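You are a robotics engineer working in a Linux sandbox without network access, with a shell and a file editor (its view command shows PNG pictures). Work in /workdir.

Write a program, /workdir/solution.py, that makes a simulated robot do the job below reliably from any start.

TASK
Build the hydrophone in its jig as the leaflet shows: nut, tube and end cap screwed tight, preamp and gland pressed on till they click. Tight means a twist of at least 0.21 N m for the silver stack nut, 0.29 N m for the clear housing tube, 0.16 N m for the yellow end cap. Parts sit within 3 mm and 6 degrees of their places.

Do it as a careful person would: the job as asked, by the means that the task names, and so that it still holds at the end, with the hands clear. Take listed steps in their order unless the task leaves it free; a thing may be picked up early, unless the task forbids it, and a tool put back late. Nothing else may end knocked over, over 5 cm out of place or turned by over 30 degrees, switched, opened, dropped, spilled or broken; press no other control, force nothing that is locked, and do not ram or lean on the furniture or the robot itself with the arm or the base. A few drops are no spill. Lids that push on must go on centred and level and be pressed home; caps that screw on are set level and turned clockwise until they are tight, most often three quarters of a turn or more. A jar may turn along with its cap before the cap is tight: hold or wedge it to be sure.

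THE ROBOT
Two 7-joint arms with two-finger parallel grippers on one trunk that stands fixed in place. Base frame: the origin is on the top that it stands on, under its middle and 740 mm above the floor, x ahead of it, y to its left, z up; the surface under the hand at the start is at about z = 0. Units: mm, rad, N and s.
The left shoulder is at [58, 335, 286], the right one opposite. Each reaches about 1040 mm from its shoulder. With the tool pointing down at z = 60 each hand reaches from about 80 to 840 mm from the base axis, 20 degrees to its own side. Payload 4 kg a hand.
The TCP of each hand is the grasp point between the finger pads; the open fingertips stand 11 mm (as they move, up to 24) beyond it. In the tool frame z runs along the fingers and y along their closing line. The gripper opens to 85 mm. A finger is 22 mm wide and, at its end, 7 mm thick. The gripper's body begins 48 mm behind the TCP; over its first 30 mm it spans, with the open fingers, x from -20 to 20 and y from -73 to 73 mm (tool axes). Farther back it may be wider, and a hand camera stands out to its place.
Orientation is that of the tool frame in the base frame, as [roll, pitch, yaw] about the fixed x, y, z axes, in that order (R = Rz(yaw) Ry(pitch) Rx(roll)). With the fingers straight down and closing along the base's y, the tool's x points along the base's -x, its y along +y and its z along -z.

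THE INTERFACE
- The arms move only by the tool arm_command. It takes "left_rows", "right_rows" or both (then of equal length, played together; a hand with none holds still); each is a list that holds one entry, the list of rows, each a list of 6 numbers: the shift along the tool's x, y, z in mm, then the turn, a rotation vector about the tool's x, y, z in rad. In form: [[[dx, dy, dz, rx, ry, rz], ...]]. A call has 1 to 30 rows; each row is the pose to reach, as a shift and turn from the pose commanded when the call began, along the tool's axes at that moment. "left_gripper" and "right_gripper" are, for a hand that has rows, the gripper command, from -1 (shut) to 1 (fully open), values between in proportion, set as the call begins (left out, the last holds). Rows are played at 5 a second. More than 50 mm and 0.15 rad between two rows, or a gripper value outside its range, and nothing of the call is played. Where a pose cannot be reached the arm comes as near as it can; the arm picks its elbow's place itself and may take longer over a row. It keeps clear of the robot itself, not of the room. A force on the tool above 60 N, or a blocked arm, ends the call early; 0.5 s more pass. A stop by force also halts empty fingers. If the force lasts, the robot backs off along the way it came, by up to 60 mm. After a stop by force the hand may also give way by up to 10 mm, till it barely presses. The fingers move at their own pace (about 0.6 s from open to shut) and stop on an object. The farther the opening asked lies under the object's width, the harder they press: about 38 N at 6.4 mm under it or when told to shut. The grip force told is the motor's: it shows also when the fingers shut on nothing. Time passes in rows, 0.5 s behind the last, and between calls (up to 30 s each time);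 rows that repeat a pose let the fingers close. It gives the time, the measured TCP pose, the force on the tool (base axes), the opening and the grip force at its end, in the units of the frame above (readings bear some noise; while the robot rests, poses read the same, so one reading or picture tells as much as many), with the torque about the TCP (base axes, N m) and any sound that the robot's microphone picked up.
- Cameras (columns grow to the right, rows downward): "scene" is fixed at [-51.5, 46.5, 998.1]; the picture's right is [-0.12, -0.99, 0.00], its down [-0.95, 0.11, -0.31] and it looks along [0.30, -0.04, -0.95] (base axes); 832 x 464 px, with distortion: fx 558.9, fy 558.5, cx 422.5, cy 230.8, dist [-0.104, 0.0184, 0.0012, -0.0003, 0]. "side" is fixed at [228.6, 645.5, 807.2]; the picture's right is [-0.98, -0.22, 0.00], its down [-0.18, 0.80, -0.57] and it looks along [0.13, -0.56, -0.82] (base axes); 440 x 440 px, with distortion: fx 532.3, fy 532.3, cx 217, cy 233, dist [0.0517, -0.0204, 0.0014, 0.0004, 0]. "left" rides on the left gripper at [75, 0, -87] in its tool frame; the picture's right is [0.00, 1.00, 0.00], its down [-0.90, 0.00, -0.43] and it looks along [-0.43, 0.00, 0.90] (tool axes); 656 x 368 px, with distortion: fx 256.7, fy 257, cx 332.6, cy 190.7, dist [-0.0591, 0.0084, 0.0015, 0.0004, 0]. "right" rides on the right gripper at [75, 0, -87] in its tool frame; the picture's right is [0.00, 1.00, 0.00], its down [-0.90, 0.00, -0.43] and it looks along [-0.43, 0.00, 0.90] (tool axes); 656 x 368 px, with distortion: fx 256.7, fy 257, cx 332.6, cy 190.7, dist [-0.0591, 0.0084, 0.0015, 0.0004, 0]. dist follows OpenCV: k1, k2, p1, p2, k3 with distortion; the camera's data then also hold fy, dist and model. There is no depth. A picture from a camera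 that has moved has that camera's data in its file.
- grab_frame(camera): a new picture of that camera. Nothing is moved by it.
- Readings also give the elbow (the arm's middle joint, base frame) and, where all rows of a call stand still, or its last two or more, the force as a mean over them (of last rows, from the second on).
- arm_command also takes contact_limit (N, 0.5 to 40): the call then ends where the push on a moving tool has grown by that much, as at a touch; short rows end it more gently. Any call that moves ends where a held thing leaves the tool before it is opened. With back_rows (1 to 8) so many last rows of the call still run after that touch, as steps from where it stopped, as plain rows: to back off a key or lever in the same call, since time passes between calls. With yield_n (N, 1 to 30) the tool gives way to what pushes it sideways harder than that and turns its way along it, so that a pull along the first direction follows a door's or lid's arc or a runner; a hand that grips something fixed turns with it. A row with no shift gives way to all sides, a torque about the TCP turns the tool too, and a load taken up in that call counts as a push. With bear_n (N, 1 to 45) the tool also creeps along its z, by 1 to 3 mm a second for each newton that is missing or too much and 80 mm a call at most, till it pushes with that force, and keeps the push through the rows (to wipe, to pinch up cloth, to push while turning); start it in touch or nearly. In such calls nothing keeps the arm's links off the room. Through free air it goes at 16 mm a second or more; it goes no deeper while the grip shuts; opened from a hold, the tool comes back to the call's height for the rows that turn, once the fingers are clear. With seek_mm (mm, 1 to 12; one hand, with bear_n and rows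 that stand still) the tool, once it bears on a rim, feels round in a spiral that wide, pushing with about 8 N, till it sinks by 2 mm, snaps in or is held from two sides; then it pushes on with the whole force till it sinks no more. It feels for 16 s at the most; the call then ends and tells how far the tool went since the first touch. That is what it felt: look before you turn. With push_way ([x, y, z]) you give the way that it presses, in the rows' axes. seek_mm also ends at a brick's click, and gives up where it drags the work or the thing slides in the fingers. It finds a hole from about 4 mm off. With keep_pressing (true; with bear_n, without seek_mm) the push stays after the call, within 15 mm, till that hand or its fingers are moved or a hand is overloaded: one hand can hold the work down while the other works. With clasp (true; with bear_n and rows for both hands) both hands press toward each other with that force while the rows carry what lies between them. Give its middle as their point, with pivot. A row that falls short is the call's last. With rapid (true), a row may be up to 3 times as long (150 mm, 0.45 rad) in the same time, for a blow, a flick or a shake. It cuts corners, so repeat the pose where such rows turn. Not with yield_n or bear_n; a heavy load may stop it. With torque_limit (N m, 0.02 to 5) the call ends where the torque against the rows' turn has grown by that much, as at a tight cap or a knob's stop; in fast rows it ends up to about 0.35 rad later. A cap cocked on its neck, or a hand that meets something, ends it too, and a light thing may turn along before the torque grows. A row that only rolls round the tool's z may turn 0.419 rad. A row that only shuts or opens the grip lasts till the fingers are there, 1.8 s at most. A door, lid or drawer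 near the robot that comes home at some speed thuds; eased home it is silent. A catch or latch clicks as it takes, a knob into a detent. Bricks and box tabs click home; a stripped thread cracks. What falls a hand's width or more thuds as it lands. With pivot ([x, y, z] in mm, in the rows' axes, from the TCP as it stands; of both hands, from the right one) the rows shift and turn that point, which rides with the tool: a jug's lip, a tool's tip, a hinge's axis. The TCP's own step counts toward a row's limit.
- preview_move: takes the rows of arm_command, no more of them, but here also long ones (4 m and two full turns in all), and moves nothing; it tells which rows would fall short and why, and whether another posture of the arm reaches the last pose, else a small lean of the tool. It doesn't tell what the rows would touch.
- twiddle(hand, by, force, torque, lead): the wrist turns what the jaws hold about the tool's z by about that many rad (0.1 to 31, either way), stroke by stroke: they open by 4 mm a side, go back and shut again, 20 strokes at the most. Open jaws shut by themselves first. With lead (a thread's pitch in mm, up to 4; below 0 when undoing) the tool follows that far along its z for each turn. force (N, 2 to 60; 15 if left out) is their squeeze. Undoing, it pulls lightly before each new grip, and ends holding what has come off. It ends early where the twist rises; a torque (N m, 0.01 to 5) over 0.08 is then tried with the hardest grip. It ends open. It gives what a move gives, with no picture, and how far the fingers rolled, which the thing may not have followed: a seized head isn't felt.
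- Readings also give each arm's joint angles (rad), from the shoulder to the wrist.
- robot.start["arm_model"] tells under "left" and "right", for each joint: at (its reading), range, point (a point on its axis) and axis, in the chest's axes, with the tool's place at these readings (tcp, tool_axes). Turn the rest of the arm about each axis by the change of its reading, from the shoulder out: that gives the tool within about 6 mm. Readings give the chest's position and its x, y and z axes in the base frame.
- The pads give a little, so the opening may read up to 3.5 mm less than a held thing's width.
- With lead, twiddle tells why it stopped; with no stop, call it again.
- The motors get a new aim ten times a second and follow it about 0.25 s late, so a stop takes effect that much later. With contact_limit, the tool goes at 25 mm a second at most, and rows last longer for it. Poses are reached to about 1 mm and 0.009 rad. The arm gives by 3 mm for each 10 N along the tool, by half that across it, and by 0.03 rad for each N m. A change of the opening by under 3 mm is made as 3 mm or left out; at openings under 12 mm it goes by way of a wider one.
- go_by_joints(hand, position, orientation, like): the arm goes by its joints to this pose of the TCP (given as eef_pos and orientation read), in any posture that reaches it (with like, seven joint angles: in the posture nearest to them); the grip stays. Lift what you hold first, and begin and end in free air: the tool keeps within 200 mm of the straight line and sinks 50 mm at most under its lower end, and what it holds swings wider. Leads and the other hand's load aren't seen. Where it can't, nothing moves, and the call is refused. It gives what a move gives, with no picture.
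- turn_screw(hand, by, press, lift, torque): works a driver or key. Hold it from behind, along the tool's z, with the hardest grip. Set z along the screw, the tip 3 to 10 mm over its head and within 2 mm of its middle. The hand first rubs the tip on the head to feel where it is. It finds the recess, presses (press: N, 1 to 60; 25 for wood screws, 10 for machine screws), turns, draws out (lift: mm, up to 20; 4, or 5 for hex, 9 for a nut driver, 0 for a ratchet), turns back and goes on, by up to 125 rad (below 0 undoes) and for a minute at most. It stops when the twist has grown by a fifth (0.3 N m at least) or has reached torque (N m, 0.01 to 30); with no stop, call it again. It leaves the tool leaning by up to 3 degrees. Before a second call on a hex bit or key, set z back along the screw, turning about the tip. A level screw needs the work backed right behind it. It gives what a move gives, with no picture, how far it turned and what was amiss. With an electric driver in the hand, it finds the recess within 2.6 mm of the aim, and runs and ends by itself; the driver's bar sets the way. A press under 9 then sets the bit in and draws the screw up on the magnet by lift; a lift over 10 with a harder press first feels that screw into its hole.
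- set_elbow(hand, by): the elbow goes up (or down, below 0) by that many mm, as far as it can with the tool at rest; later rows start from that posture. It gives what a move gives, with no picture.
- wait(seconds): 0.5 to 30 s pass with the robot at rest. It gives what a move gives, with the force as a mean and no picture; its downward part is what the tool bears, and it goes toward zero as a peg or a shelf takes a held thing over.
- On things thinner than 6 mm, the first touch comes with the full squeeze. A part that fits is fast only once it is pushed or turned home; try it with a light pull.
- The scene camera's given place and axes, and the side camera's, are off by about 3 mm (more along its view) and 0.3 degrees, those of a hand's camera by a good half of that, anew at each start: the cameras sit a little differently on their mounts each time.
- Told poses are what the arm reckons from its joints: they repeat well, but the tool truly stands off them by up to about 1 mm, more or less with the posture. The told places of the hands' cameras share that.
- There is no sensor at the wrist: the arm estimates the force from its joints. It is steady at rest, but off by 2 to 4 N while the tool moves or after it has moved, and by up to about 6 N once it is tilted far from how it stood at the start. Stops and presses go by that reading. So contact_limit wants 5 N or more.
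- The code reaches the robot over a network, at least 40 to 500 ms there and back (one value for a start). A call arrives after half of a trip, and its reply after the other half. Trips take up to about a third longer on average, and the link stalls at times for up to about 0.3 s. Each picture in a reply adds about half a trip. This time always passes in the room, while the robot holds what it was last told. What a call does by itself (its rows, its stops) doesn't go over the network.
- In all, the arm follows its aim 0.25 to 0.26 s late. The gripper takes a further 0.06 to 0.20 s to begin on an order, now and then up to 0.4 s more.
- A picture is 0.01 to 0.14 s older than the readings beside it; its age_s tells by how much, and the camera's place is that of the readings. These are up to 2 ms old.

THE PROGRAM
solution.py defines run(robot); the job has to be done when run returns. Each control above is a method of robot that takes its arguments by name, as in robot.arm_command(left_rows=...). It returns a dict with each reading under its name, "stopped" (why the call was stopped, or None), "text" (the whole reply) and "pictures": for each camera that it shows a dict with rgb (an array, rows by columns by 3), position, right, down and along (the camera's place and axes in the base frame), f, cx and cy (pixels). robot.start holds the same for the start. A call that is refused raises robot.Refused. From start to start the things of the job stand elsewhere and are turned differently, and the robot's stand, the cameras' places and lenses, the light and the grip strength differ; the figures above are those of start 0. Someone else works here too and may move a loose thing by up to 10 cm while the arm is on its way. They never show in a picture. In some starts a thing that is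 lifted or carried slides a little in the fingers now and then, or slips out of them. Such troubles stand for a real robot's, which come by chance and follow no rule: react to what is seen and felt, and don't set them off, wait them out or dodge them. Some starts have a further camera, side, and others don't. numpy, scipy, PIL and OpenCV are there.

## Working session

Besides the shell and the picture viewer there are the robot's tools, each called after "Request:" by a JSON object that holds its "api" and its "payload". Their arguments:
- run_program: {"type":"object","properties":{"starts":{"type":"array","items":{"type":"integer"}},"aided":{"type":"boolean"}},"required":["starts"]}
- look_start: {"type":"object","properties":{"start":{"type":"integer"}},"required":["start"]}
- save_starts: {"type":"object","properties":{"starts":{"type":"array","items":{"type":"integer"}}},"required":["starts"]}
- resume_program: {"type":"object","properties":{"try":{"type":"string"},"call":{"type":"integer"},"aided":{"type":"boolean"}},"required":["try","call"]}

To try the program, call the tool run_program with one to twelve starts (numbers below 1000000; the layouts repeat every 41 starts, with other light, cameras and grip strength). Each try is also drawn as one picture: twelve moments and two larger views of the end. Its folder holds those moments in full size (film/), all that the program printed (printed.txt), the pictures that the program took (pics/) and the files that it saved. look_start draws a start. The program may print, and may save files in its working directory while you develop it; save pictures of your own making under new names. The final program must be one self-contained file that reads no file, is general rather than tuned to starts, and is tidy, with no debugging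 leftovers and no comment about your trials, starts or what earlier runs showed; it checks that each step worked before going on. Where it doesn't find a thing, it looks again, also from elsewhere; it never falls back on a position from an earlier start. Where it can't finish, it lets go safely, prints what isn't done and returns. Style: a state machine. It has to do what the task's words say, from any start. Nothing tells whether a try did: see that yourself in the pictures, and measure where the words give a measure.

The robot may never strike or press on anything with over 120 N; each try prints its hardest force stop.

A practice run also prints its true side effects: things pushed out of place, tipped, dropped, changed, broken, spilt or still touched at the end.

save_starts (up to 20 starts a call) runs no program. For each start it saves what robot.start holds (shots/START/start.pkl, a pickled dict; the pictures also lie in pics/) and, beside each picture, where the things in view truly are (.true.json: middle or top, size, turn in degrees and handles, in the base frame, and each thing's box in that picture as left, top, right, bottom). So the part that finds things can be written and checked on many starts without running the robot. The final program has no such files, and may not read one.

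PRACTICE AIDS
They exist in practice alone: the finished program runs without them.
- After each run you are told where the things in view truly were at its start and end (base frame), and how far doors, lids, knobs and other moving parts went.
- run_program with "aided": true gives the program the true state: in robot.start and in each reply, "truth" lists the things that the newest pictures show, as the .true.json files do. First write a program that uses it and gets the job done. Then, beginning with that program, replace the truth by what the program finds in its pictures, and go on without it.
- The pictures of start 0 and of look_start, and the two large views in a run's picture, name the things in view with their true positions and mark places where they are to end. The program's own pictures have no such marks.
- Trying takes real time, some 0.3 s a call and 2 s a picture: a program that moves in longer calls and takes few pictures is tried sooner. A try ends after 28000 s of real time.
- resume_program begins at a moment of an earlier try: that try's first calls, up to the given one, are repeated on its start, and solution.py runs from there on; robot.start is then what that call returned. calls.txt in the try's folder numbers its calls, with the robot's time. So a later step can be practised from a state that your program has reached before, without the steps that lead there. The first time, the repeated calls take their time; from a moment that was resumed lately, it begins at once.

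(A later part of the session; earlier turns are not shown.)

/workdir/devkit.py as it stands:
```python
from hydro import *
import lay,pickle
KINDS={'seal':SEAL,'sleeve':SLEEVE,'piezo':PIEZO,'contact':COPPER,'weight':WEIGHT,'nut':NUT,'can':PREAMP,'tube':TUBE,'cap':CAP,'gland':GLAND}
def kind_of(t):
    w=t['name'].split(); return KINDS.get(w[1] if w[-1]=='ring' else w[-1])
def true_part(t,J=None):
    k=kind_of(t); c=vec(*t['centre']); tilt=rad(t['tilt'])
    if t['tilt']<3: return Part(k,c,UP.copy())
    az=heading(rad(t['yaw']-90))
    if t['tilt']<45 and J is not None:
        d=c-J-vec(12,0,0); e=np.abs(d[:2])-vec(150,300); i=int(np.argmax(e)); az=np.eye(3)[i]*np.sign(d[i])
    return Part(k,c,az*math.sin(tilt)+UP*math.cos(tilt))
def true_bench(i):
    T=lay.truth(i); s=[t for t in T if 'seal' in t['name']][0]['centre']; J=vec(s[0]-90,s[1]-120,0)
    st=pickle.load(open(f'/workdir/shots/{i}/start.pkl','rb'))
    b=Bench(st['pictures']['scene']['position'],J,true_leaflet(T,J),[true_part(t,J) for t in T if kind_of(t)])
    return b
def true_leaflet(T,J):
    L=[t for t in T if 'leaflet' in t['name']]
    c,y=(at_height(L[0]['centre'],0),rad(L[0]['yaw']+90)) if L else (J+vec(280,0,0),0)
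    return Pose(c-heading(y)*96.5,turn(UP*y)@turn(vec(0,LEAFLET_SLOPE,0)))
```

```bash
cd /workdir && ls && wc -l src/* && cat build.sh sub.py && cat src/j_job*
```

```text
__pycache__
build.sh
collect.py
colours.pkl
devkit.py
devlib.py
exp.py
gt.pkl
harness.py
hydro.py
lay.py
lg.sh
lgn.sh
mont.py
mounts.pkl
pics
rig.py
runs
shotlib.py
shots
solution.py
src
start0
sub.py
t
v
vis.py
   162 src/a_geometry.py
   134 src/b_body.py
   186 src/c_arm.py
   239 src/d_kit.py
   318 src/e_plans.py
   293 src/f_sight.py
   204 src/g_eyes.py
   168 src/h_stock.py
    73 src/i_hands.py
   408 src/j_job.py
  2185 total
#!/bin/sh
cd /workdir && cat src/*.py > hydro.py
def sub(path,old,new,count=1):
    path='/workdir/src/'+path.replace('.py','')+'.py'; s=open(path).read(); assert old in s,(path,old[:60]); open(path,'w').write(s.replace(old,new,count))
def between(path,start,end,new):
    path='/workdir/src/'+path.replace('.py','')+'.py'; s=open(path).read(); i=s.index(start); j=s.index(end,i) if end else len(s); open(path,'w').write(s[:i]+new+s[j:])
# ---------------------------------------------------------------- the job

TWIST_MARGIN = 1.65       # screwed parts are tightened to this many times their least twist
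SEATED = 2.0              # a part within this distance of its height is home
MOST_TROUBLES = 14        # in one step of the build


class State(Enum):
    SURVEY = auto()       # find the board, check the cameras, find the parts
    CHOOSE = auto()       # choose the next part
    SEARCH = auto()       # look all over the bench for a part that is missing
    LOOK = auto()         # look at the part from close by
    PICK = auto()         # take it
    STAGE = auto()        # set it down again, to take it in a better way
    FIT = auto()          # put it on the work
    SCREW = auto()        # turn it till it is tight
    PRESS = auto()        # press it home with the fingertips
    CHECK = auto()        # see that it sits in its place
    RECOVER = auto()      # get clear after a trouble
    LEAVE = auto()        # let go and take the hands away
    END = auto()


class Job:
    """The state machine: each state is a method that returns the next state."""

    def __init__(self, robot):
        self.bench = Bench(vec(*robot.start["pictures"]["scene"]["position"]))
        self.hands = Hands(robot, self.bench)
        self.eyes = Eyes(robot, self.hands.arms, self.bench)
        self.rods = {}                      # the work's axis as each hand sees it
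        self.arm = self.hands.arms["left"]
        self.held = None                    # the part in that arm's hand, in the tool frame
        self.grip_width = None              # the fingers' opening on it
        self.tube_first = True              # a lying tube may roll away, so it is stood up before the build
        self.begin_step()

    def begin_step(self):
        self.part = None                    # the part of this step, where it was last known to be
        self.lay = None                     # how to set it down, if it can't go on directly
        self.height = None                  # how high it sits on the work
        self.fast = False                   # it has been screwed tight or pressed home
        self.last_seen = self.bench.jig     # where it was last seen for certain
        self.unsearched = []                # the cameras and places that a search for it has yet to try
        self.leads, self.mistaken = [], []  # what looked like it: not yet looked at, and not borne out
        self.viewpoints, self.tried, self.troubles = [], [], 0

    @property
    def kind(self):
        return TUBE if self.tube_first else self.bench.step.kind

    def run(self):
        state = State.SURVEY
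        while state is not State.END:
            try:
                state = getattr(self, state.name.lower())()
            except (Trouble, ArithmeticError, ValueError, cv2.error) as trouble:
                print(f"{state.name}: {trouble}")
                self.troubles += 1
                state = State.RECOVER if self.troubles < MOST_TROUBLES else State.LEAVE
        left = [step.kind.name for step in STEPS[self.bench.done:]]
        print(f"Not done: {', '.join(left)}." if left else "The hydrophone is built.")

    # ---- finding the part

    def survey(self):
        bench, eyes = self.bench, self.eyes
        for arm in self.hands.arms.values():
            self.hands.unwind(arm)
        camera = eyes.find_bench()
        overview = eyes.grab(camera)
        for self.arm in self.hands.arms.values():
            side = self.arm.side
            views = [eyes.grab(side) for pose in survey_poses(bench, side) if self.hands.travel(self.arm, pose)]
            eyes.mounts[side], rod = calibrate(views, bench.jig, 20)
            if not self.rods:
                bench.jig = rod
                if camera in eyes.fixed:
                    with suppress(Trouble):
                        eyes.mounts[camera], _ = calibrate([overview], rod, 0.3)
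                bench.leaflet = find_leaflet(overview, rod) or bench.leaflet
                bench.loose = bench.on_holders()
                take_stock(bench, [eyes.of_bench(overview)], rod, math.inf)
            take_stock(bench, [eyes.of_bench(view) for view in views[1:-1]], rod, math.inf)
            self.rods[side] = rod
        self.begin_step()
        return State.CHOOSE

    def choose(self):
        if self.bench.done == len(STEPS):
            return State.LEAVE
        parts = [part for part in self.bench.loose if part.kind is self.kind]
        if not parts:
            return State.SEARCH
        parts.sort(key=lambda part: np.linalg.norm(part.at - self.bench.jig))
        self.part = parts[self.troubles // 3 % len(parts)]
        return State.LOOK

    def view(self, target, liked_axes, slant):
        """A picture of the target from a side that has not been tried, by the working hand if it gets there."""
        for self.arm in (self.arm, self.hands.other(self.arm)):
            for pose in islice(view_poses(self.bench, self.arm.side, target, liked_axes, slant, self.viewpoints[-3:]), 12):
                if self.hands.travel(self.arm, pose, opening=FULL_OPENING):
                    self.viewpoints.append(pose.to_world(CAMERA_IN_TOOL))
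                    return self.eyes.grab(self.arm.side)
        raise Trouble("no hand finds a place to look from")

    def search_view(self, source):
        """A picture by that fixed camera, or by a hand of that place."""
        if isinstance(source, str):
            for self.arm in self.hands.arms.values():
                self.hands.park(self.arm)
            return self.eyes.grab(source)
        self.arm = self.hands.nearest(source)
        return self.view(at_height(source, 80), self.arm.aim.axes, rad(15))

    def search(self):
        """Looks over the bench, outward from where the part was last seen, till something is much like it."""
        bench = self.bench
        if not (self.leads or self.unsearched):
            places = bench.jig + flat_grid((-200, -440), (201, 441), 200, 0).reshape(-1, 3)
            self.unsearched = [*self.eyes.fixed, self.last_seen,
                               *sorted(places, key=lambda place: np.linalg.norm(place - self.last_seen))]
        while self.unsearched and not any(lead.belief > SURE for lead in self.leads):
            view = self.eyes.of_bench(self.search_view(self.unsearched.pop(0)))
            view = view.without(part.points() for part in bench.loose)
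            for score, part in spot(bench, view, self.kind, bench.jig, math.inf):
                lead = replace(part, belief=score + 0.1 * (np.linalg.norm((part.at - self.last_seen)[:2]) < 120))
                if is_credible(bench, lead) and not any(overlap(lead, known) for known in bench.loose + self.mistaken):
                    self.leads.append(lead)
        if not self.leads:
            self.mistaken, bench.loose = [], [part for part in bench.loose if part.belief > SURE or part.kind is TUBE]
            raise Trouble(f"the {self.kind.name} is nowhere to be seen")
        *others, self.part = sorted(self.leads, key=lambda lead: lead.belief)
        self.leads = [lead for lead in others if not overlap(lead, self.part)][-4:]
        bench.loose.append(self.part)
        return State.LOOK

    def look(self):
        kind, place = self.kind, self.part.at
        grasp, _ = next(self.picks(), (None, None))
        self.arm = self.hands.arms[grasp.side] if grasp else self.hands.nearest(place)
        liked_axes = grasp.pose.axes if grasp else self.arm.aim.axes
        views = [self.eyes.of_bench(self.view(place, liked_axes, rad(22))) for _ in range(2)]
        parts = [part for part in take_stock(self.bench, views, place, 135, kind)
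                 if part.kind is kind and np.linalg.norm(part.at - place) < 40]
        if not parts:
            self.bench.loose = [part for part in self.bench.loose if part is not self.part]
            self.mistaken.append(self.part)
            raise Trouble(f"the {kind.name} is not where it was seen")
        self.part = min(parts, key=lambda part: np.linalg.norm(part.at - place))
        self.last_seen, self.leads, self.unsearched = self.part.at, [], []
        if self.tube_first and self.part.tilt < rad(10):
            self.tube_first = False
            self.begin_step()
            return State.CHOOSE
        return State.PICK

    # ---- taking it

    def picks(self):
        """Ways to take the part; those like one that has been tried come last."""
        def is_tried(grasp):
            return any(np.linalg.norm(pose.at - grasp.pose.at) < 12
                       and np.linalg.norm(rotvec_of(pose.axes.T @ grasp.pose.axes)) < rad(25) for pose in self.tried)

        again = []
        for grasp, lay in plan_picks(self.bench, self.part, self.hands.tools()):
            if is_tried(grasp):
                again.append((grasp, lay))
            else:
                yield grasp, lay
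        yield from again

    def pick(self):
        kind = self.kind
        for grasp, self.lay in islice(self.picks(), 12):
            self.arm = arm = self.hands.arms[grasp.side]
            self.tried.append(grasp.pose)
            if self.hands.travel(arm, grasp.hover) and arm.can_follow(spaced([arm.aim, grasp.pose], 20)):
                break
        else:
            raise Trouble(f"no hand gets at the {kind.name}")
        found = find_again(self.eyes.of_bench(self.eyes.grab(arm.side)), grasp.pinch.part)
        if found is None:
            raise Trouble(f"the {kind.name} has moved")
        shift = (found.at - grasp.pinch.part.at) * vec(1, 1, 0)
        goal = grasp.pose.moved(shift)
        arm.run([grasp.hover.moved(shift)], opening=grasp.pinch.opening)
        if arm.feel(goal, 5):
            if np.linalg.norm(arm.pose.at - goal.at) > 3:
                raise Trouble(f"the hand met something on its way to the {kind.name}")
            arm.run([arm.aim.moved(UP * 0.7)])
        miss = arm.pose.to_local(goal.at) * vec(1, 0, 1)
        arm.grip(0)
        if not is_gripped(arm.width, grasp.pinch.width):
            arm.grip(grasp.pinch.opening)
            raise Trouble(f"the fingers did not get the {kind.name}")
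        self.held, self.grip_width = replace(grasp.held, at=grasp.held.at + miss), arm.width
        self.bench.loose.remove(self.part)
        self.hands.rise(arm, self.held, 16)
        if self.tube_first:
            self.lay = self.lay or Lay.UPRIGHT
        return State.STAGE if self.lay else State.FIT

    def reach(self, poses, opening=None):
        """Takes the hand to the first of the poses that there is a way to; None if there is no such pose."""
        return next((pose for pose in poses if self.hands.travel(self.arm, pose, self.held, opening)), None)

    def see_held(self):
        """Looks how the part sits in the hand; returns the picture, with the part marked as hiding things."""
        if not is_gripped(self.arm.width, self.grip_width):
            raise Trouble(f"the {self.kind.name} is not in the hand as it was taken")
        view = self.eyes.grab(self.arm.side)
        self.held = find_held(view, self.arm.pose, self.held)
        return view.without([self.held.carried_to(self.arm.pose).points()])

    def let_go(self):
        self.part, self.held = self.held.carried_to(self.arm.pose), None
        self.last_seen = self.part.at
        self.arm.grip(self.grip_width + self.part.kind.opening - self.part.kind.width)

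    def feel_for_floor(self):
        """Lowers the hand till it or its part touches something; returns how far over the floor that is."""
        def gap():
            points = self.arm.pose.to_world(np.vstack([finger_points(round(self.grip_width)), self.held.points()]))
            return (points[:, 2] - self.bench.floor(points)).min()

        if not self.arm.feel(self.arm.aim.moved(-UP * (gap() - 10)), 5):
            self.arm.feel(self.arm.aim.moved(-UP * 15), 2)
        return gap()

    def stage(self):
        bench, arm = self.bench, self.arm
        request = bench, self.part, arm.side, self.held
        poses = chain(useful_set_downs(*request, self.lay, self.hands.tools()) if self.lay is not Lay.ANYHOW else (),
                      *(islice(set_down_poses(*request, lay), 5) for lay in (self.lay, Lay.ANYHOW)))
        pose = self.reach(raised(pose, loaded_hand(self.held), TRAVEL_HEIGHT) for pose in poses)
        if pose:
            planned = self.held.carried_to(pose)
            self.see_held()
            if angle_between(self.held.carried_to(pose).axis, planned.axis) < rad(20):
                arm.run([holding(self.held, pose.axes, planned.at, planned.axis)])
        if self.feel_for_floor() > 6 and pose:
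            bench.felt.append(Cylinder.standing(self.held.carried_to(arm.pose).at, 30, 40))
            raise Trouble(f"the {self.kind.name} met something on its way down")
        self.let_go()
        self.part = bench.laid(self.part)
        bench.loose.append(self.part)
        self.hands.rise(arm)
        self.troubles += 1
        return State.LOOK if self.troubles < MOST_TROUBLES else State.LEAVE

    # ---- putting it on

    def fit(self):
        bench, arm, step = self.bench, self.arm, self.bench.step
        if not self.reach(islice(fit_poses(bench, arm.side, self.held, arm.aim), 8)):
            raise Trouble(f"there is no way to the work with the {step.kind.name}")
        for _ in range(3):
            view = self.see_held()
            slant = math.degrees(angle_between(self.held.axis, -UP))
            if min(abs(slant - allowed) for allowed in step.kind.slants) > 10:
                raise Trouble(f"the {step.kind.name} has swung in the fingers")
            rod = find_rod(view, bench.done, self.rods[arm.side])
            entry = holding(self.held, arm.aim.axes, rod + UP * entry_height(bench, step.kind), UP)
            correction = np.linalg.norm(entry.at - arm.aim.at)
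            arm.run([entry])
            if correction < 4:
                break
        self.lower()
        if step.push:
            self.fast = clicks(arm.press(step.push, 2))
        self.let_go()
        self.height, bench.put_on = self.part.at[2], True
        if step.twist:
            return State.SCREW
        self.hands.rise(arm)
        return State.CHECK

    def lower(self):
        """Feels the held part down onto the work; where it catches on a rim, it feels round for the way on."""
        arm, step = self.arm, self.bench.step

        def height():
            return self.held.carried_to(arm.pose).at[2]

        lowest = step.rest - 4
        if step.kind.slants == (0,):
            lowest = max(lowest, height() - arm.pose.at[2] + ROD_TOP - PALM + 4)
        for _ in range(4):
            if not arm.feel(arm.aim.moved(UP * (lowest - height())), 2) or height() < step.rest + 3:
                return
            if step.kind.wall:
                break
            arm.press(7, 1, seek_mm=3)
            if height() < max(lowest, step.rest) + 3:
                return
        raise Trouble(f"the {step.kind.name} does not go on")

    def over_work(self, height):
        """The hand upright on the work's axis at that height, turned as it is but away from the wrist's stops."""
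        roll = self.arm.read("joint angles")[6]
        yaw = yaw_of(self.arm.aim.axes) + SIDES[self.arm.side] * (roll - np.clip(roll, -2, 2))
        return Pose(self.rods[self.arm.side] + UP * height, tool_axes(yaw))

    def screw(self):
        arm, step, kind = self.arm, self.bench.step, self.bench.step.kind
        if np.linalg.norm((arm.aim.at - self.bench.jig)[:2]) > 10 or arm.aim.axes[2, 2] > -0.95:
            poses = upright_poses(arm.side, self.bench.jig + UP * (self.bench.work_top() + 45), arm.aim)
            if not self.reach(poses[:6], kind.opening):
                raise Trouble("the hand finds no way to the work")
        to_go = (max(self.height - step.home, 0) + 4) / step.pitch * 2 * math.pi
        while to_go > 0 and not self.fast:
            arm.run([self.over_work(self.height + kind.hold[0] + tip_reach(kind.width))], 10, kind.opening)
            arm.raise_elbow()
            reply = arm.call("twiddle", hand=arm.side, by=8, force=15, lead=step.pitch, torque=TWIST_MARGIN * step.twist)
            arm.aim = arm.pose
            rolled = reply["fingers rolled"]
            to_go -= max(rolled, 1)
            self.height = max(self.height - rolled * step.pitch / (2 * math.pi), step.home)
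            self.fast = "torque asked for" in (reply["stopped"] or "") and rolled < 1.5
        arm.run([self.over_work(arm.aim.at[2])], 10, kind.opening)
        self.hands.rise(arm)
        return State.CHECK

    def press(self):
        """Presses the part home with the fingertips: shut on a top, or on both sides of a ring."""
        bench, arm, step, kind = self.bench, self.arm, self.bench.step, self.bench.step.kind
        opening = 0 if step.push else max(2 * kind.radius - 10, 9)
        lean = rad(38) if step.home + kind.half < ROD_TOP - 60 else 0
        down = vec(math.sin(lean), 0, math.cos(lean))
        under_tips = Part(kind, vec(PAD_HALF * bool(lean), 0, tip_reach(opening)) + kind.half * down, -down)
        pose = self.reach(islice(fit_poses(bench, arm.side, under_tips, arm.aim), 8), opening)
        if not pose:
            raise Trouble("the hand finds no way to the work")
        rod = self.rods[arm.side]
        arm.run([holding(under_tips, pose.axes, rod + UP * entry_height(bench, kind), UP)])
        arm.feel(holding(under_tips, pose.axes, rod + UP * (step.home - 3), UP), 3)
        arm.press(1.35 * step.push or 8, 3)
        self.fast = True
        self.hands.rise(arm)
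        return State.CHECK

    def check(self):
        bench, step = self.bench, self.bench.step
        views = (self.view(bench.jig + UP * step.home, self.arm.aim.axes, rad(42)) for _ in range(3))
        part = next(filter(None, (find_on_work(view, bench.done, self.rods[self.arm.side]) for view in views)), None)
        if part is None:
            bench.put_on = self.fast = False
            raise Trouble(f"the {step.kind.name} is not on the work")
        self.height = max(part.at[2], step.home)
        home = abs(part.at[2] - step.home) < SEATED and part.tilt < rad(5)
        if home and (self.fast or not (step.twist or step.push)):
            bench.done, bench.put_on = bench.done + 1, False
            self.begin_step()
            return State.CHOOSE
        self.fast = False
        self.troubles += 1
        if self.troubles >= MOST_TROUBLES:
            raise Trouble(f"the {step.kind.name} is not fast in its place")
        return State.SCREW if step.twist else State.PRESS

    # ---- getting clear

    def recover(self):
        arm, bench = self.arm, self.bench
        arm.aim = arm.pose
        if len(self.rods) < len(SIDES):
            self.rods = {}
            return State.SURVEY
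        dropped = False
        if self.held:
            arm.grip(0)
            dropped = not is_gripped(arm.width, self.grip_width)
        if dropped:
            self.last_seen, self.held = self.held.carried_to(arm.pose).at, None
            bench.put_on = not self.tube_first and np.linalg.norm((self.last_seen - bench.jig)[:2]) < 30
        self.hands.rise(arm, self.held)
        if self.held:
            self.lay = Lay.UPRIGHT if self.kind.stands else Lay.LYING
            return State.STAGE
        if self.tube_first and self.troubles > MOST_TROUBLES / 2:
            self.tube_first = False
            self.begin_step()
            return State.CHOOSE
        return State.CHECK if bench.put_on else State.SEARCH if dropped else State.CHOOSE

    def leave(self):
        self.arm.aim = self.arm.pose
        if self.held:
            with suppress(Trouble):
                self.lay = Lay.ANYHOW
                self.hands.rise(self.arm, self.held)
                self.stage()
        if self.held:
            with suppress(Trouble):
                self.feel_for_floor()
            self.let_go()
        for arm in (self.arm, self.hands.other(self.arm)) if self.bench.leaflet else ():
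            with suppress(Trouble):
                self.hands.rise(arm)
                self.hands.park(arm)
        return State.END


def run(robot):
    Job(robot).run()
```

```bash
cd /workdir && cat src/c_arm* && cat harness.py
```

```text
# ---------------------------------------------------------------- moving the arms

ASTRAY = 2.5                    # a tool that ends farther than this from its aim is sent there again
LOST = 20.0                     # farther than this, the move has failed
GIVE = vec(0.15, 0.15, 0.3)     # how far the arm gives along the tool's axes (mm/N)


class Trouble(Exception):
    """A step did not work; the job looks again and tries anew."""


def is_gripped(width, expected):
    """Whether fingers that have shut to this width hold a thing of the expected one."""
    return max(expected - 5, 2.5) < width < expected + 4


def clicks(text):
    return "snap" in text or "click" in text


def spaced(corners, step, swing=0.125):
    """Poses along a chain of corners, at most step mm apart, easing in and out."""
    costs = [max(np.linalg.norm(b.at - a.at) / step, np.linalg.norm(rotvec_of(a.axes.T @ b.axes)) / swing, 1e-6)
             for a, b in zip(corners, corners[1:])]
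    marks = np.r_[0, np.cumsum(costs)]
    count = math.ceil(marks[-1] + 1) if marks[-1] > 2 else math.ceil(marks[-1])
    paces = np.ones(count)
    if marks[-1] > 2:
        paces[[0, -1]] = 0.5
    poses = []
    for mark in np.cumsum(paces) / paces.sum() * marks[-1]:
        i = min(np.searchsorted(marks, mark) - 1, len(costs) - 1)
        poses.append(corners[i].towards(corners[i + 1], (mark - marks[i]) / costs[i]))
    return poses


def straight(side, start, goal):
    """Poses on the shortest way from start to goal."""
    return spaced([start, goal], 30)


def swept(side, start, goal):
    """Poses from start to goal with the joints turning evenly, which keeps them off their stops.
    The tool is kept from dipping on the way."""
    first, last = postures(side, [start, goal]).joints
    count = math.ceil(np.abs((last - first) / vec(30, 0.06, 30, 0.12, 0.1, 0.15)).max() + 1e-3)
    poses = [(share, tool_pose(side, first + share * (last - first))) for share in np.linspace(0, 1, count + 1)[1:]]
    return [pose.moved(UP * max(start.towards(goal, share).at[2] - pose.at[2], 0)) for share, pose in poses]


def within_reach(side, poses):
    """Whether the arm can run through the poses with its elbow up; the first may be strained."""
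    shapes = postures(side, poses)
    return (shapes.slack.min() >= min(shapes.slack[0], 0) - 0.03
            and np.abs(np.diff(shapes.joints[:, 3:], axis=0)).max() < 0.7)


def find_routes(side, start, goal, points, obstacles, margin=20.0):
    """Chains of poses to the goal that are in reach and keep the points off the obstacles."""
    ends = np.array([clearance(p.to_world(points), obstacles) for p in (start, goal)])
    if ends[1] < 0:
        return
    level = max(start.at[2], goal.at[2])
    for height in [None] + [level + rise for rise in (0, 50, 100, 160, 230) if level + rise < 420]:
        first, last = ((p if height is None else Pose(at_height(p.at, height), p.axes)) for p in (start, goal))
        for way in (straight, swept):
            poses = [start] + spaced([start, first], 25) + way(side, first, last) + spaced([last, goal], 25)
            away = np.array([[np.linalg.norm((p.at - end.at)[:2]) for end in (start, goal)] for p in poses])
            needs = np.minimum((ends + 0.1 * away - 2).min(1), margin)
            if within_reach(side, poses) and all(clearance(p.to_world(points), obstacles, margin) >= need
                                                 for p, need in zip(poses, needs)):
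                yield poses


class Arm:
    """One arm with its gripper. It keeps track of the pose that was last commanded."""

    def __init__(self, robot, side, readings):
        self.robot, self.side, self.readings = robot, side, readings
        self.aim = self.pose
        self.opening = FULL_OPENING

    def read(self, name):
        return self.readings[f"{self.side}_{name}"]

    @property
    def pose(self):
        return Pose(vec(*self.read("eef_pos")), Rotation.from_euler("xyz", self.read("orientation")).as_matrix())

    @property
    def width(self):
        return self.read("width")

    @property
    def sag(self):
        """How far the elbow is below its highest place."""
        return float(posture(self.side, self.pose.at, self.pose.axes).elbow[2] - self.read("elbow")[2])

    @property
    def tangled(self):
        """Whether the arm has drifted far from the posture that its moves are planned for."""
        return self.sag > 120 or np.abs(self.read("joint angles")[:3]).max() > 2.2

    def links(self):
        return links(self.side, self.pose, vec(*self.read("elbow")))

    def call(self, name, **arguments):
        try:
            reply = getattr(self.robot, name)(**arguments)
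        except self.robot.Refused as refusal:
            raise Trouble(f"{name} was refused: {refusal}") from refusal
        self.readings.update(reply)
        return reply

    def rows(self, poses):
        """The poses as shifts and turns from the present aim; the turns run on beyond half a turn."""
        rows = [np.zeros(6)]
        for pose in poses:
            swing = rotvec_of(self.aim.axes.T @ pose.axes)
            swing = min(swing, swing - 2 * math.pi * unit(swing), key=lambda s: np.linalg.norm(s - rows[-1][3:]))
            rows.append(np.r_[self.aim.to_local(pose.at), swing])
        return np.array(rows[1:])

    def can_follow(self, poses):
        """Asks the robot whether it reaches all of these poses."""
        rows = self.rows(poses)[::-max(2, math.ceil(len(poses) / 30))][::-1]
        try:
            reply = self.robot.preview_move(**{f"{self.side}_rows": [rows.tolist()]})
        except self.robot.Refused:
            return False
        return "fall short" not in reply["text"]

    def play(self, poses, opening=None, **options):
        """Plays the poses; returns the last reply, which may tell of a stop."""
        while True:
            rows = self.rows(poses[:30])
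            leaps = np.linalg.norm(np.diff(rows[:, 3:], axis=0), axis=1) > 0.148
            rows = rows[:leaps.argmax() + 1] if leaps.any() else rows
            if opening is not None:
                self.opening = float(np.clip(opening, 0, FULL_OPENING))
                options[f"{self.side}_gripper"] = 2 * self.opening / FULL_OPENING - 1
            reply = self.call("arm_command", **{f"{self.side}_rows": [rows.tolist()]}, **options)
            self.aim, poses = poses[len(rows) - 1], poses[len(rows):]
            miss = np.linalg.norm(self.pose.at - self.aim.at)
            if reply["stopped"] or miss > (LOST if poses else ASTRAY) or "bear_n" in options:
                self.aim = self.pose
                return reply
            if not poses:
                self.aim = self.aim.towards(self.pose, 0.2)
                return reply

    def run(self, corners, step=40.0, opening=None):
        """Goes through the corners in free air."""
        for _ in range(2):
            reply = self.play(spaced([self.aim] + corners, step), opening)
            miss = np.linalg.norm(self.pose.at - corners[-1].at)
            if reply["stopped"] or miss > LOST:
                raise Trouble(reply["stopped"] or f"the {self.side} hand fell short of its aim")
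            if miss <= ASTRAY:
                return
            corners = corners[-1:]

    def feel(self, goal, step=4.0, limit=6.0):
        """Goes gently toward the goal; tells whether it touched something on the way."""
        reply = self.play(spaced([self.aim, goal], step), contact_limit=limit)
        if "left the tool" in (reply["stopped"] or ""):
            raise Trouble(reply["stopped"])
        return bool(reply["stopped"])

    def raise_elbow(self):
        if self.sag > 45:
            self.call("set_elbow", hand=self.side, by=min(self.sag, 400))

    def grip(self, opening):
        self.play([self.aim] * 2, opening)

    def press(self, force, seconds, **options):
        """Bears straight down with that force, then eases off; returns what the robot told of it."""
        way = self.aim.axes.T @ -UP
        reply = self.play([self.aim] * round(5 * seconds), bear_n=force, push_way=way.tolist(), **options)
        rest = self.pose
        self.aim = rest.moved(rest.axes @ (GIVE * way) * force * (not reply["stopped"]))
        self.play([rest] * 2)
        return reply["text"]


"""dev only: runs hydro.Job with logging"""
import os
os.environ['OMP_NUM_THREADS']=os.environ['OPENBLAS_NUM_THREADS']='1'
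import sys,time,pickle,copyreg,traceback,resource
import hydro as H
from hydro import *
from devkit import kind_of,true_part,KINDS
cv2.setNumThreads(1)
np.set_printoptions(suppress=True,linewidth=200)
KN={k.name:k for k in KINDS.values()}
def _kind(n): return KN[n]
copyreg.pickle(Kind,lambda k:(_kind,(k.name,)))
_init=View.__init__
def init(s,picture,camera,white):
    _init(s,picture,camera,white); s.src=(picture,white)
View.__init__=init
def _view(pic,camera,white,clear):
    pic=dict(pic); pic['rgb']=cv2.imdecode(pic.pop('png'),1); v=View(pic,camera,white)
    v.clear=cv2.imdecode(clear,0).astype(np.float32); return v
def red(v):
    pic=dict(v.src[0]); pic['png']=cv2.imencode('.png',pic.pop('rgb'))[1]
    return _view,(pic,v.camera,v.src[1],cv2.imencode('.png',v.clear.astype(np.uint8))[1])
copyreg.pickle(View,red)
def records(run,name=None):
    f=open(f'/workdir/runs/{run}/calls.pkl','rb')
    while True:
        try: head=pickle.load(f); body=pickle.load(f)
        except EOFError: return
        if name is None or head['name']==name: yield head,(lambda body=body:pickle.loads(body))
class Proxy:
    def __init__(s,robot):
        s.robot=robot; s.start=robot.start; s.Refused=robot.Refused; s.n=0; s.t=robot.start.get('t',0); s.truth=[]; s.where={}; s.log=open('log.txt','w',buffering=1)
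    def say(s,*a): print(f'[{s.n} {s.t:.0f}]',*a,file=s.log)
    def __getattr__(s,name):
        def call(**k):
            try: r=getattr(s.robot,name)(**k)
            except s.Refused as e: s.n+=1; s.say('   REFUSED',name,e); raise
            s.n+=1; s.t=r.get('t',s.t)
            if name=='grab_frame': s.truth=r.get('truth') or []
            for t in r.get('truth') or []:
                if kind_of(t) in (TUBE,GLAND):
                    c=vec(*t['centre']); old=s.where.get(t['name'])
                    hands=[vec(*r.get(a+'_eef_pos',[0,0,0])) for a in SIDES]
                    if old is None or np.linalg.norm(c-old)>1.5:
                        s.where[t['name']]=c
                        if old is not None and min(np.linalg.norm(c-h) for h in hands)>60: s.say('   MOVED',t['name'],old,c,t['tilt'],t['yaw'],'hands',*[h.round() for h in hands])
            side=k.get('hand') or ('left' if 'left_rows' in k else 'right')
            extra=[l for l in r['text'].split('\n') if l and not l.startswith(('left_','right_','chest','t:','stops so','picture','truth'))]
            if name in('twiddle','set_elbow') or r.get('stopped') or 'bear_n' in k or 'heard' in r['text']:
                s.say('     ',name,{a:b for a,b in k.items() if a in('bear_n','seek_mm','by')},'p',r.get(side+'_eef_pos'),'F',r.get(side+'_contact_force'),'Mz',r[side+'_moment'][2],'w',r[side+'_width'],'q7',r[side+'_joint angles'][6],'|',' '.join(extra)[:260])
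            if name in('arm_command','go_by_joints'):
                q=r[side+'_joint angles']; e=vec(*r[side+'_elbow']); off=e-posture(side,vec(*r[side+'_eef_pos']),Rotation.from_euler('xyz',r[side+'_orientation']).as_matrix()).elbow
                if name=='go_by_joints' or np.linalg.norm(off)>190 or max(abs(q[0]),abs(q[2]))>1.9: s.say('      ELBOW',name,side,e.round(),'off',off.round(),'q',np.round(q,1))
            if name=='preview_move' and 'fall short' in r['text']: s.say('      preview:',r['text'][:150].replace('\n',' '))
            return r
        return call
def launch(robot,resume=None,stop=None,hook=None,drops=None,stress=None):
    P=Proxy(robot); t0=time.time(); out=open('calls.pkl','wb'); states=open('states.pkl','wb')
    def true_of(p):
        c=[t for t in P.truth if kind_of(t) is p.kind]
        if not c: return ''
        t=min(c,key=lambda t:np.linalg.norm(t['centre']-p.at)); return f"true {t['centre']} tilt {t['tilt']} err {(p.at-t['centre']).round(1)}"
    def desc(p): return 'None' if p is None else f'{p.kind.name} {p.at.round(1)} ax {p.axis.round(2)} {true_of(p)}'
    def wrap(name,show):
        f=getattr(H,name)
        def g(*a):
            body=pickle.dumps(a) if name!='take_stock' or len(a[1])<3 else pickle.dumps(None)
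            r=f(*a); pickle.dump(dict(name=name,n=P.n,truth=P.truth,done=job.bench.done),out); pickle.dump(body,out); out.flush(); P.say('   ',name,show(a,r)); return r
        setattr(H,name,g)
    def sc(v,p): return '' if p is None else f' sc {match(v,shape_of(p.kind),p.pose)[0]:.2f}'
    wrap('take_stock',lambda a,r:'; '.join((desc(p) if len(a)>4 and p.kind is a[4] and np.linalg.norm(p.at-a[2])<50 else p.kind.name[:5])+f' {p.belief:.2f}' for p in r))
    wrap('find_again',lambda a,r:'None' if r is None else f'shift {(r.at-a[1].at).round(1)} {true_of(r)}'+sc(a[0],r))
    wrap('find_held',lambda a,r:'None' if r is None else f'change {(r.at-a[2].at).round(1)} {math.degrees(angle_between(r.axis,a[2].axis)):.1f}deg {true_of(r.carried_to(a[1]))}'+sc(a[0],r.carried_to(a[1])))
    wrap('find_rod',lambda a,r:f'{r.round(1)} change {(r-a[2]).round(1)}')
    wrap('find_on_work',lambda a,r:desc(r)+sc(a[0],r))
    if 'pictures' not in P.start or 'scene' not in P.start['pictures']:
        P.start=dict(robot.start); P.start.update(robot.wait(seconds=.5)); P.start['pictures']={'scene':{'position':[0,0,900]}}
    job=Job(P); first=State.SURVEY
    if resume:
        f=open(f'/workdir/runs/{resume[0]}/states.pkl','rb')
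        while True:
            st=pickle.load(f)
            if st['n']==resume[1]: break
        job.bench.__dict__.update(st['bench']); job.eyes.__dict__.update(st['eyes']); job.__dict__.update(st['job']); job.arm=job.hands.arms[st['side']]
        for s,(aim,op) in st['arms'].items(): job.hands.arms[s].aim,job.hands.arms[s].opening=aim,op
        first=State[st['state']]; P.n=resume[1]
    count=Counter(); now=[None]
    if drops:
        rng=np.random.default_rng(int(abs(robot.start['pictures']['scene']['position'][0])*10)+drops.get('seed',0)); play=Arm.play; plan={}
        def slipping(arm,poses,opening=None,**o):
            key=(job.bench.done,job.tube_first)
            if job.held is not None and arm is job.arm and opening is None and not o and len(poses)>=4:
                if key not in plan: plan[key]=rng.choice(['lift','carry']) if rng.random()<drops.get(job.kind.name,drops['p']) else None
                if plan[key]==('lift' if now[0]=='PICK' else 'carry'):
                    plan[key]=None; k=min(len(poses)-1,int(rng.integers(2,6)) if now[0]=='PICK' else int(rng.integers(1,len(poses))))
                    play(arm,poses[:k]); play(arm,poses[k:k+3],job.grip_width+14); arm.grip(0)
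                    P.say('INJECT',job.kind.name,now[0],arm.pose.at.round()); raise Trouble('injected drop of '+job.kind.name)
            return play(arm,poses,opening,**o)
        Arm.play=slipping
    if stress:
        k=0
        while True:
            try: os.mkdir(f'/workdir/t/slots/{k}'); break
            except FileExistsError: k+=1
        kind=next(v for v in KN.values() if stress[k%len(stress)] in v.name); first_step=next(s for s in H.STEPS if s.kind is kind)
        H.STEPS=(first_step,)+tuple(s for s in H.STEPS if s is not first_step); job.tube_first=False
        rng=np.random.default_rng(k+int(time.time())%1000); play=Arm.play; todo=[None]; job.drops=0; print('stress',kind.name)
        def drop(arm,where):
            arm.grip(0); P.say('INJECT',job.kind.name,where,arm.pose.at.round(),'after troubles',job.troubles); job.drops+=1; job.troubles=0; job.tried=[]; job.mistaken=[]; todo[0]=None; raise Trouble('injected drop')
        def slipping(arm,poses,opening=None,**o):
            if todo[0] and job.held is not None and arm is job.arm and opening is None and not o and len(poses)>=3:
                k=int(rng.integers(1,len(poses))) if todo[0]=='carry' else 1
                play(arm,poses[:k]); play(arm,poses[k:k+3],job.grip_width+14); drop(arm,todo[0])
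            return play(arm,poses,opening,**o)
        Arm.play=slipping; real_fit=job.fit
        def lower():
            job.arm.grip(job.grip_width+14); drop(job.arm,'work')
        job.lower=lower
        def fit():
            job.see_held(); todo[0]=rng.choice(['carry','lift']); P.say('ARRIVE',job.drops,[(t['centre'],t['tilt']) for t in P.truth if kind_of(t) is kind][:1])
            return real_fit()
        job.fit=fit
    def state(name,f):
        def g():
            pickle.dump(dict(n=P.n,state=name,bench=job.bench.__dict__,eyes={k:getattr(job.eyes,k) for k in('mounts','whites','fixed')},side=job.arm.side,arms={s:(a.aim,a.opening) for s,a in job.hands.arms.items()},
                job={k:v for k,v in job.__dict__.items() if k not in('bench','hands','eyes','arm') and not callable(v)}),states); states.flush()
            P.say(name,job.bench.done,job.arm.side[0],f'cpu {time.process_time():.0f}'); count[name]+=1; now[0]=name
            if stop and stop(job,name): return State.END
            if hook: hook(job,name,P)
            try: return f()
            except Trouble as e: P.say('TROUBLE',e); raise
            except Exception: P.say('TROUBLE EXC',traceback.format_exc()); raise
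        return g
    for s in State:
        if s is not State.END: setattr(job,s.name.lower(),state(s.name,getattr(job,s.name.lower())))
    if resume: job.survey=lambda:first
    try: job.run()
    except Exception: print(traceback.format_exc()[-900:]); P.say(traceback.format_exc())
    print(f'sim {P.t:.0f} real {time.time()-t0:.0f} cpu {time.process_time():.0f} MB {resource.getrusage(0).ru_maxrss//1024}')
```

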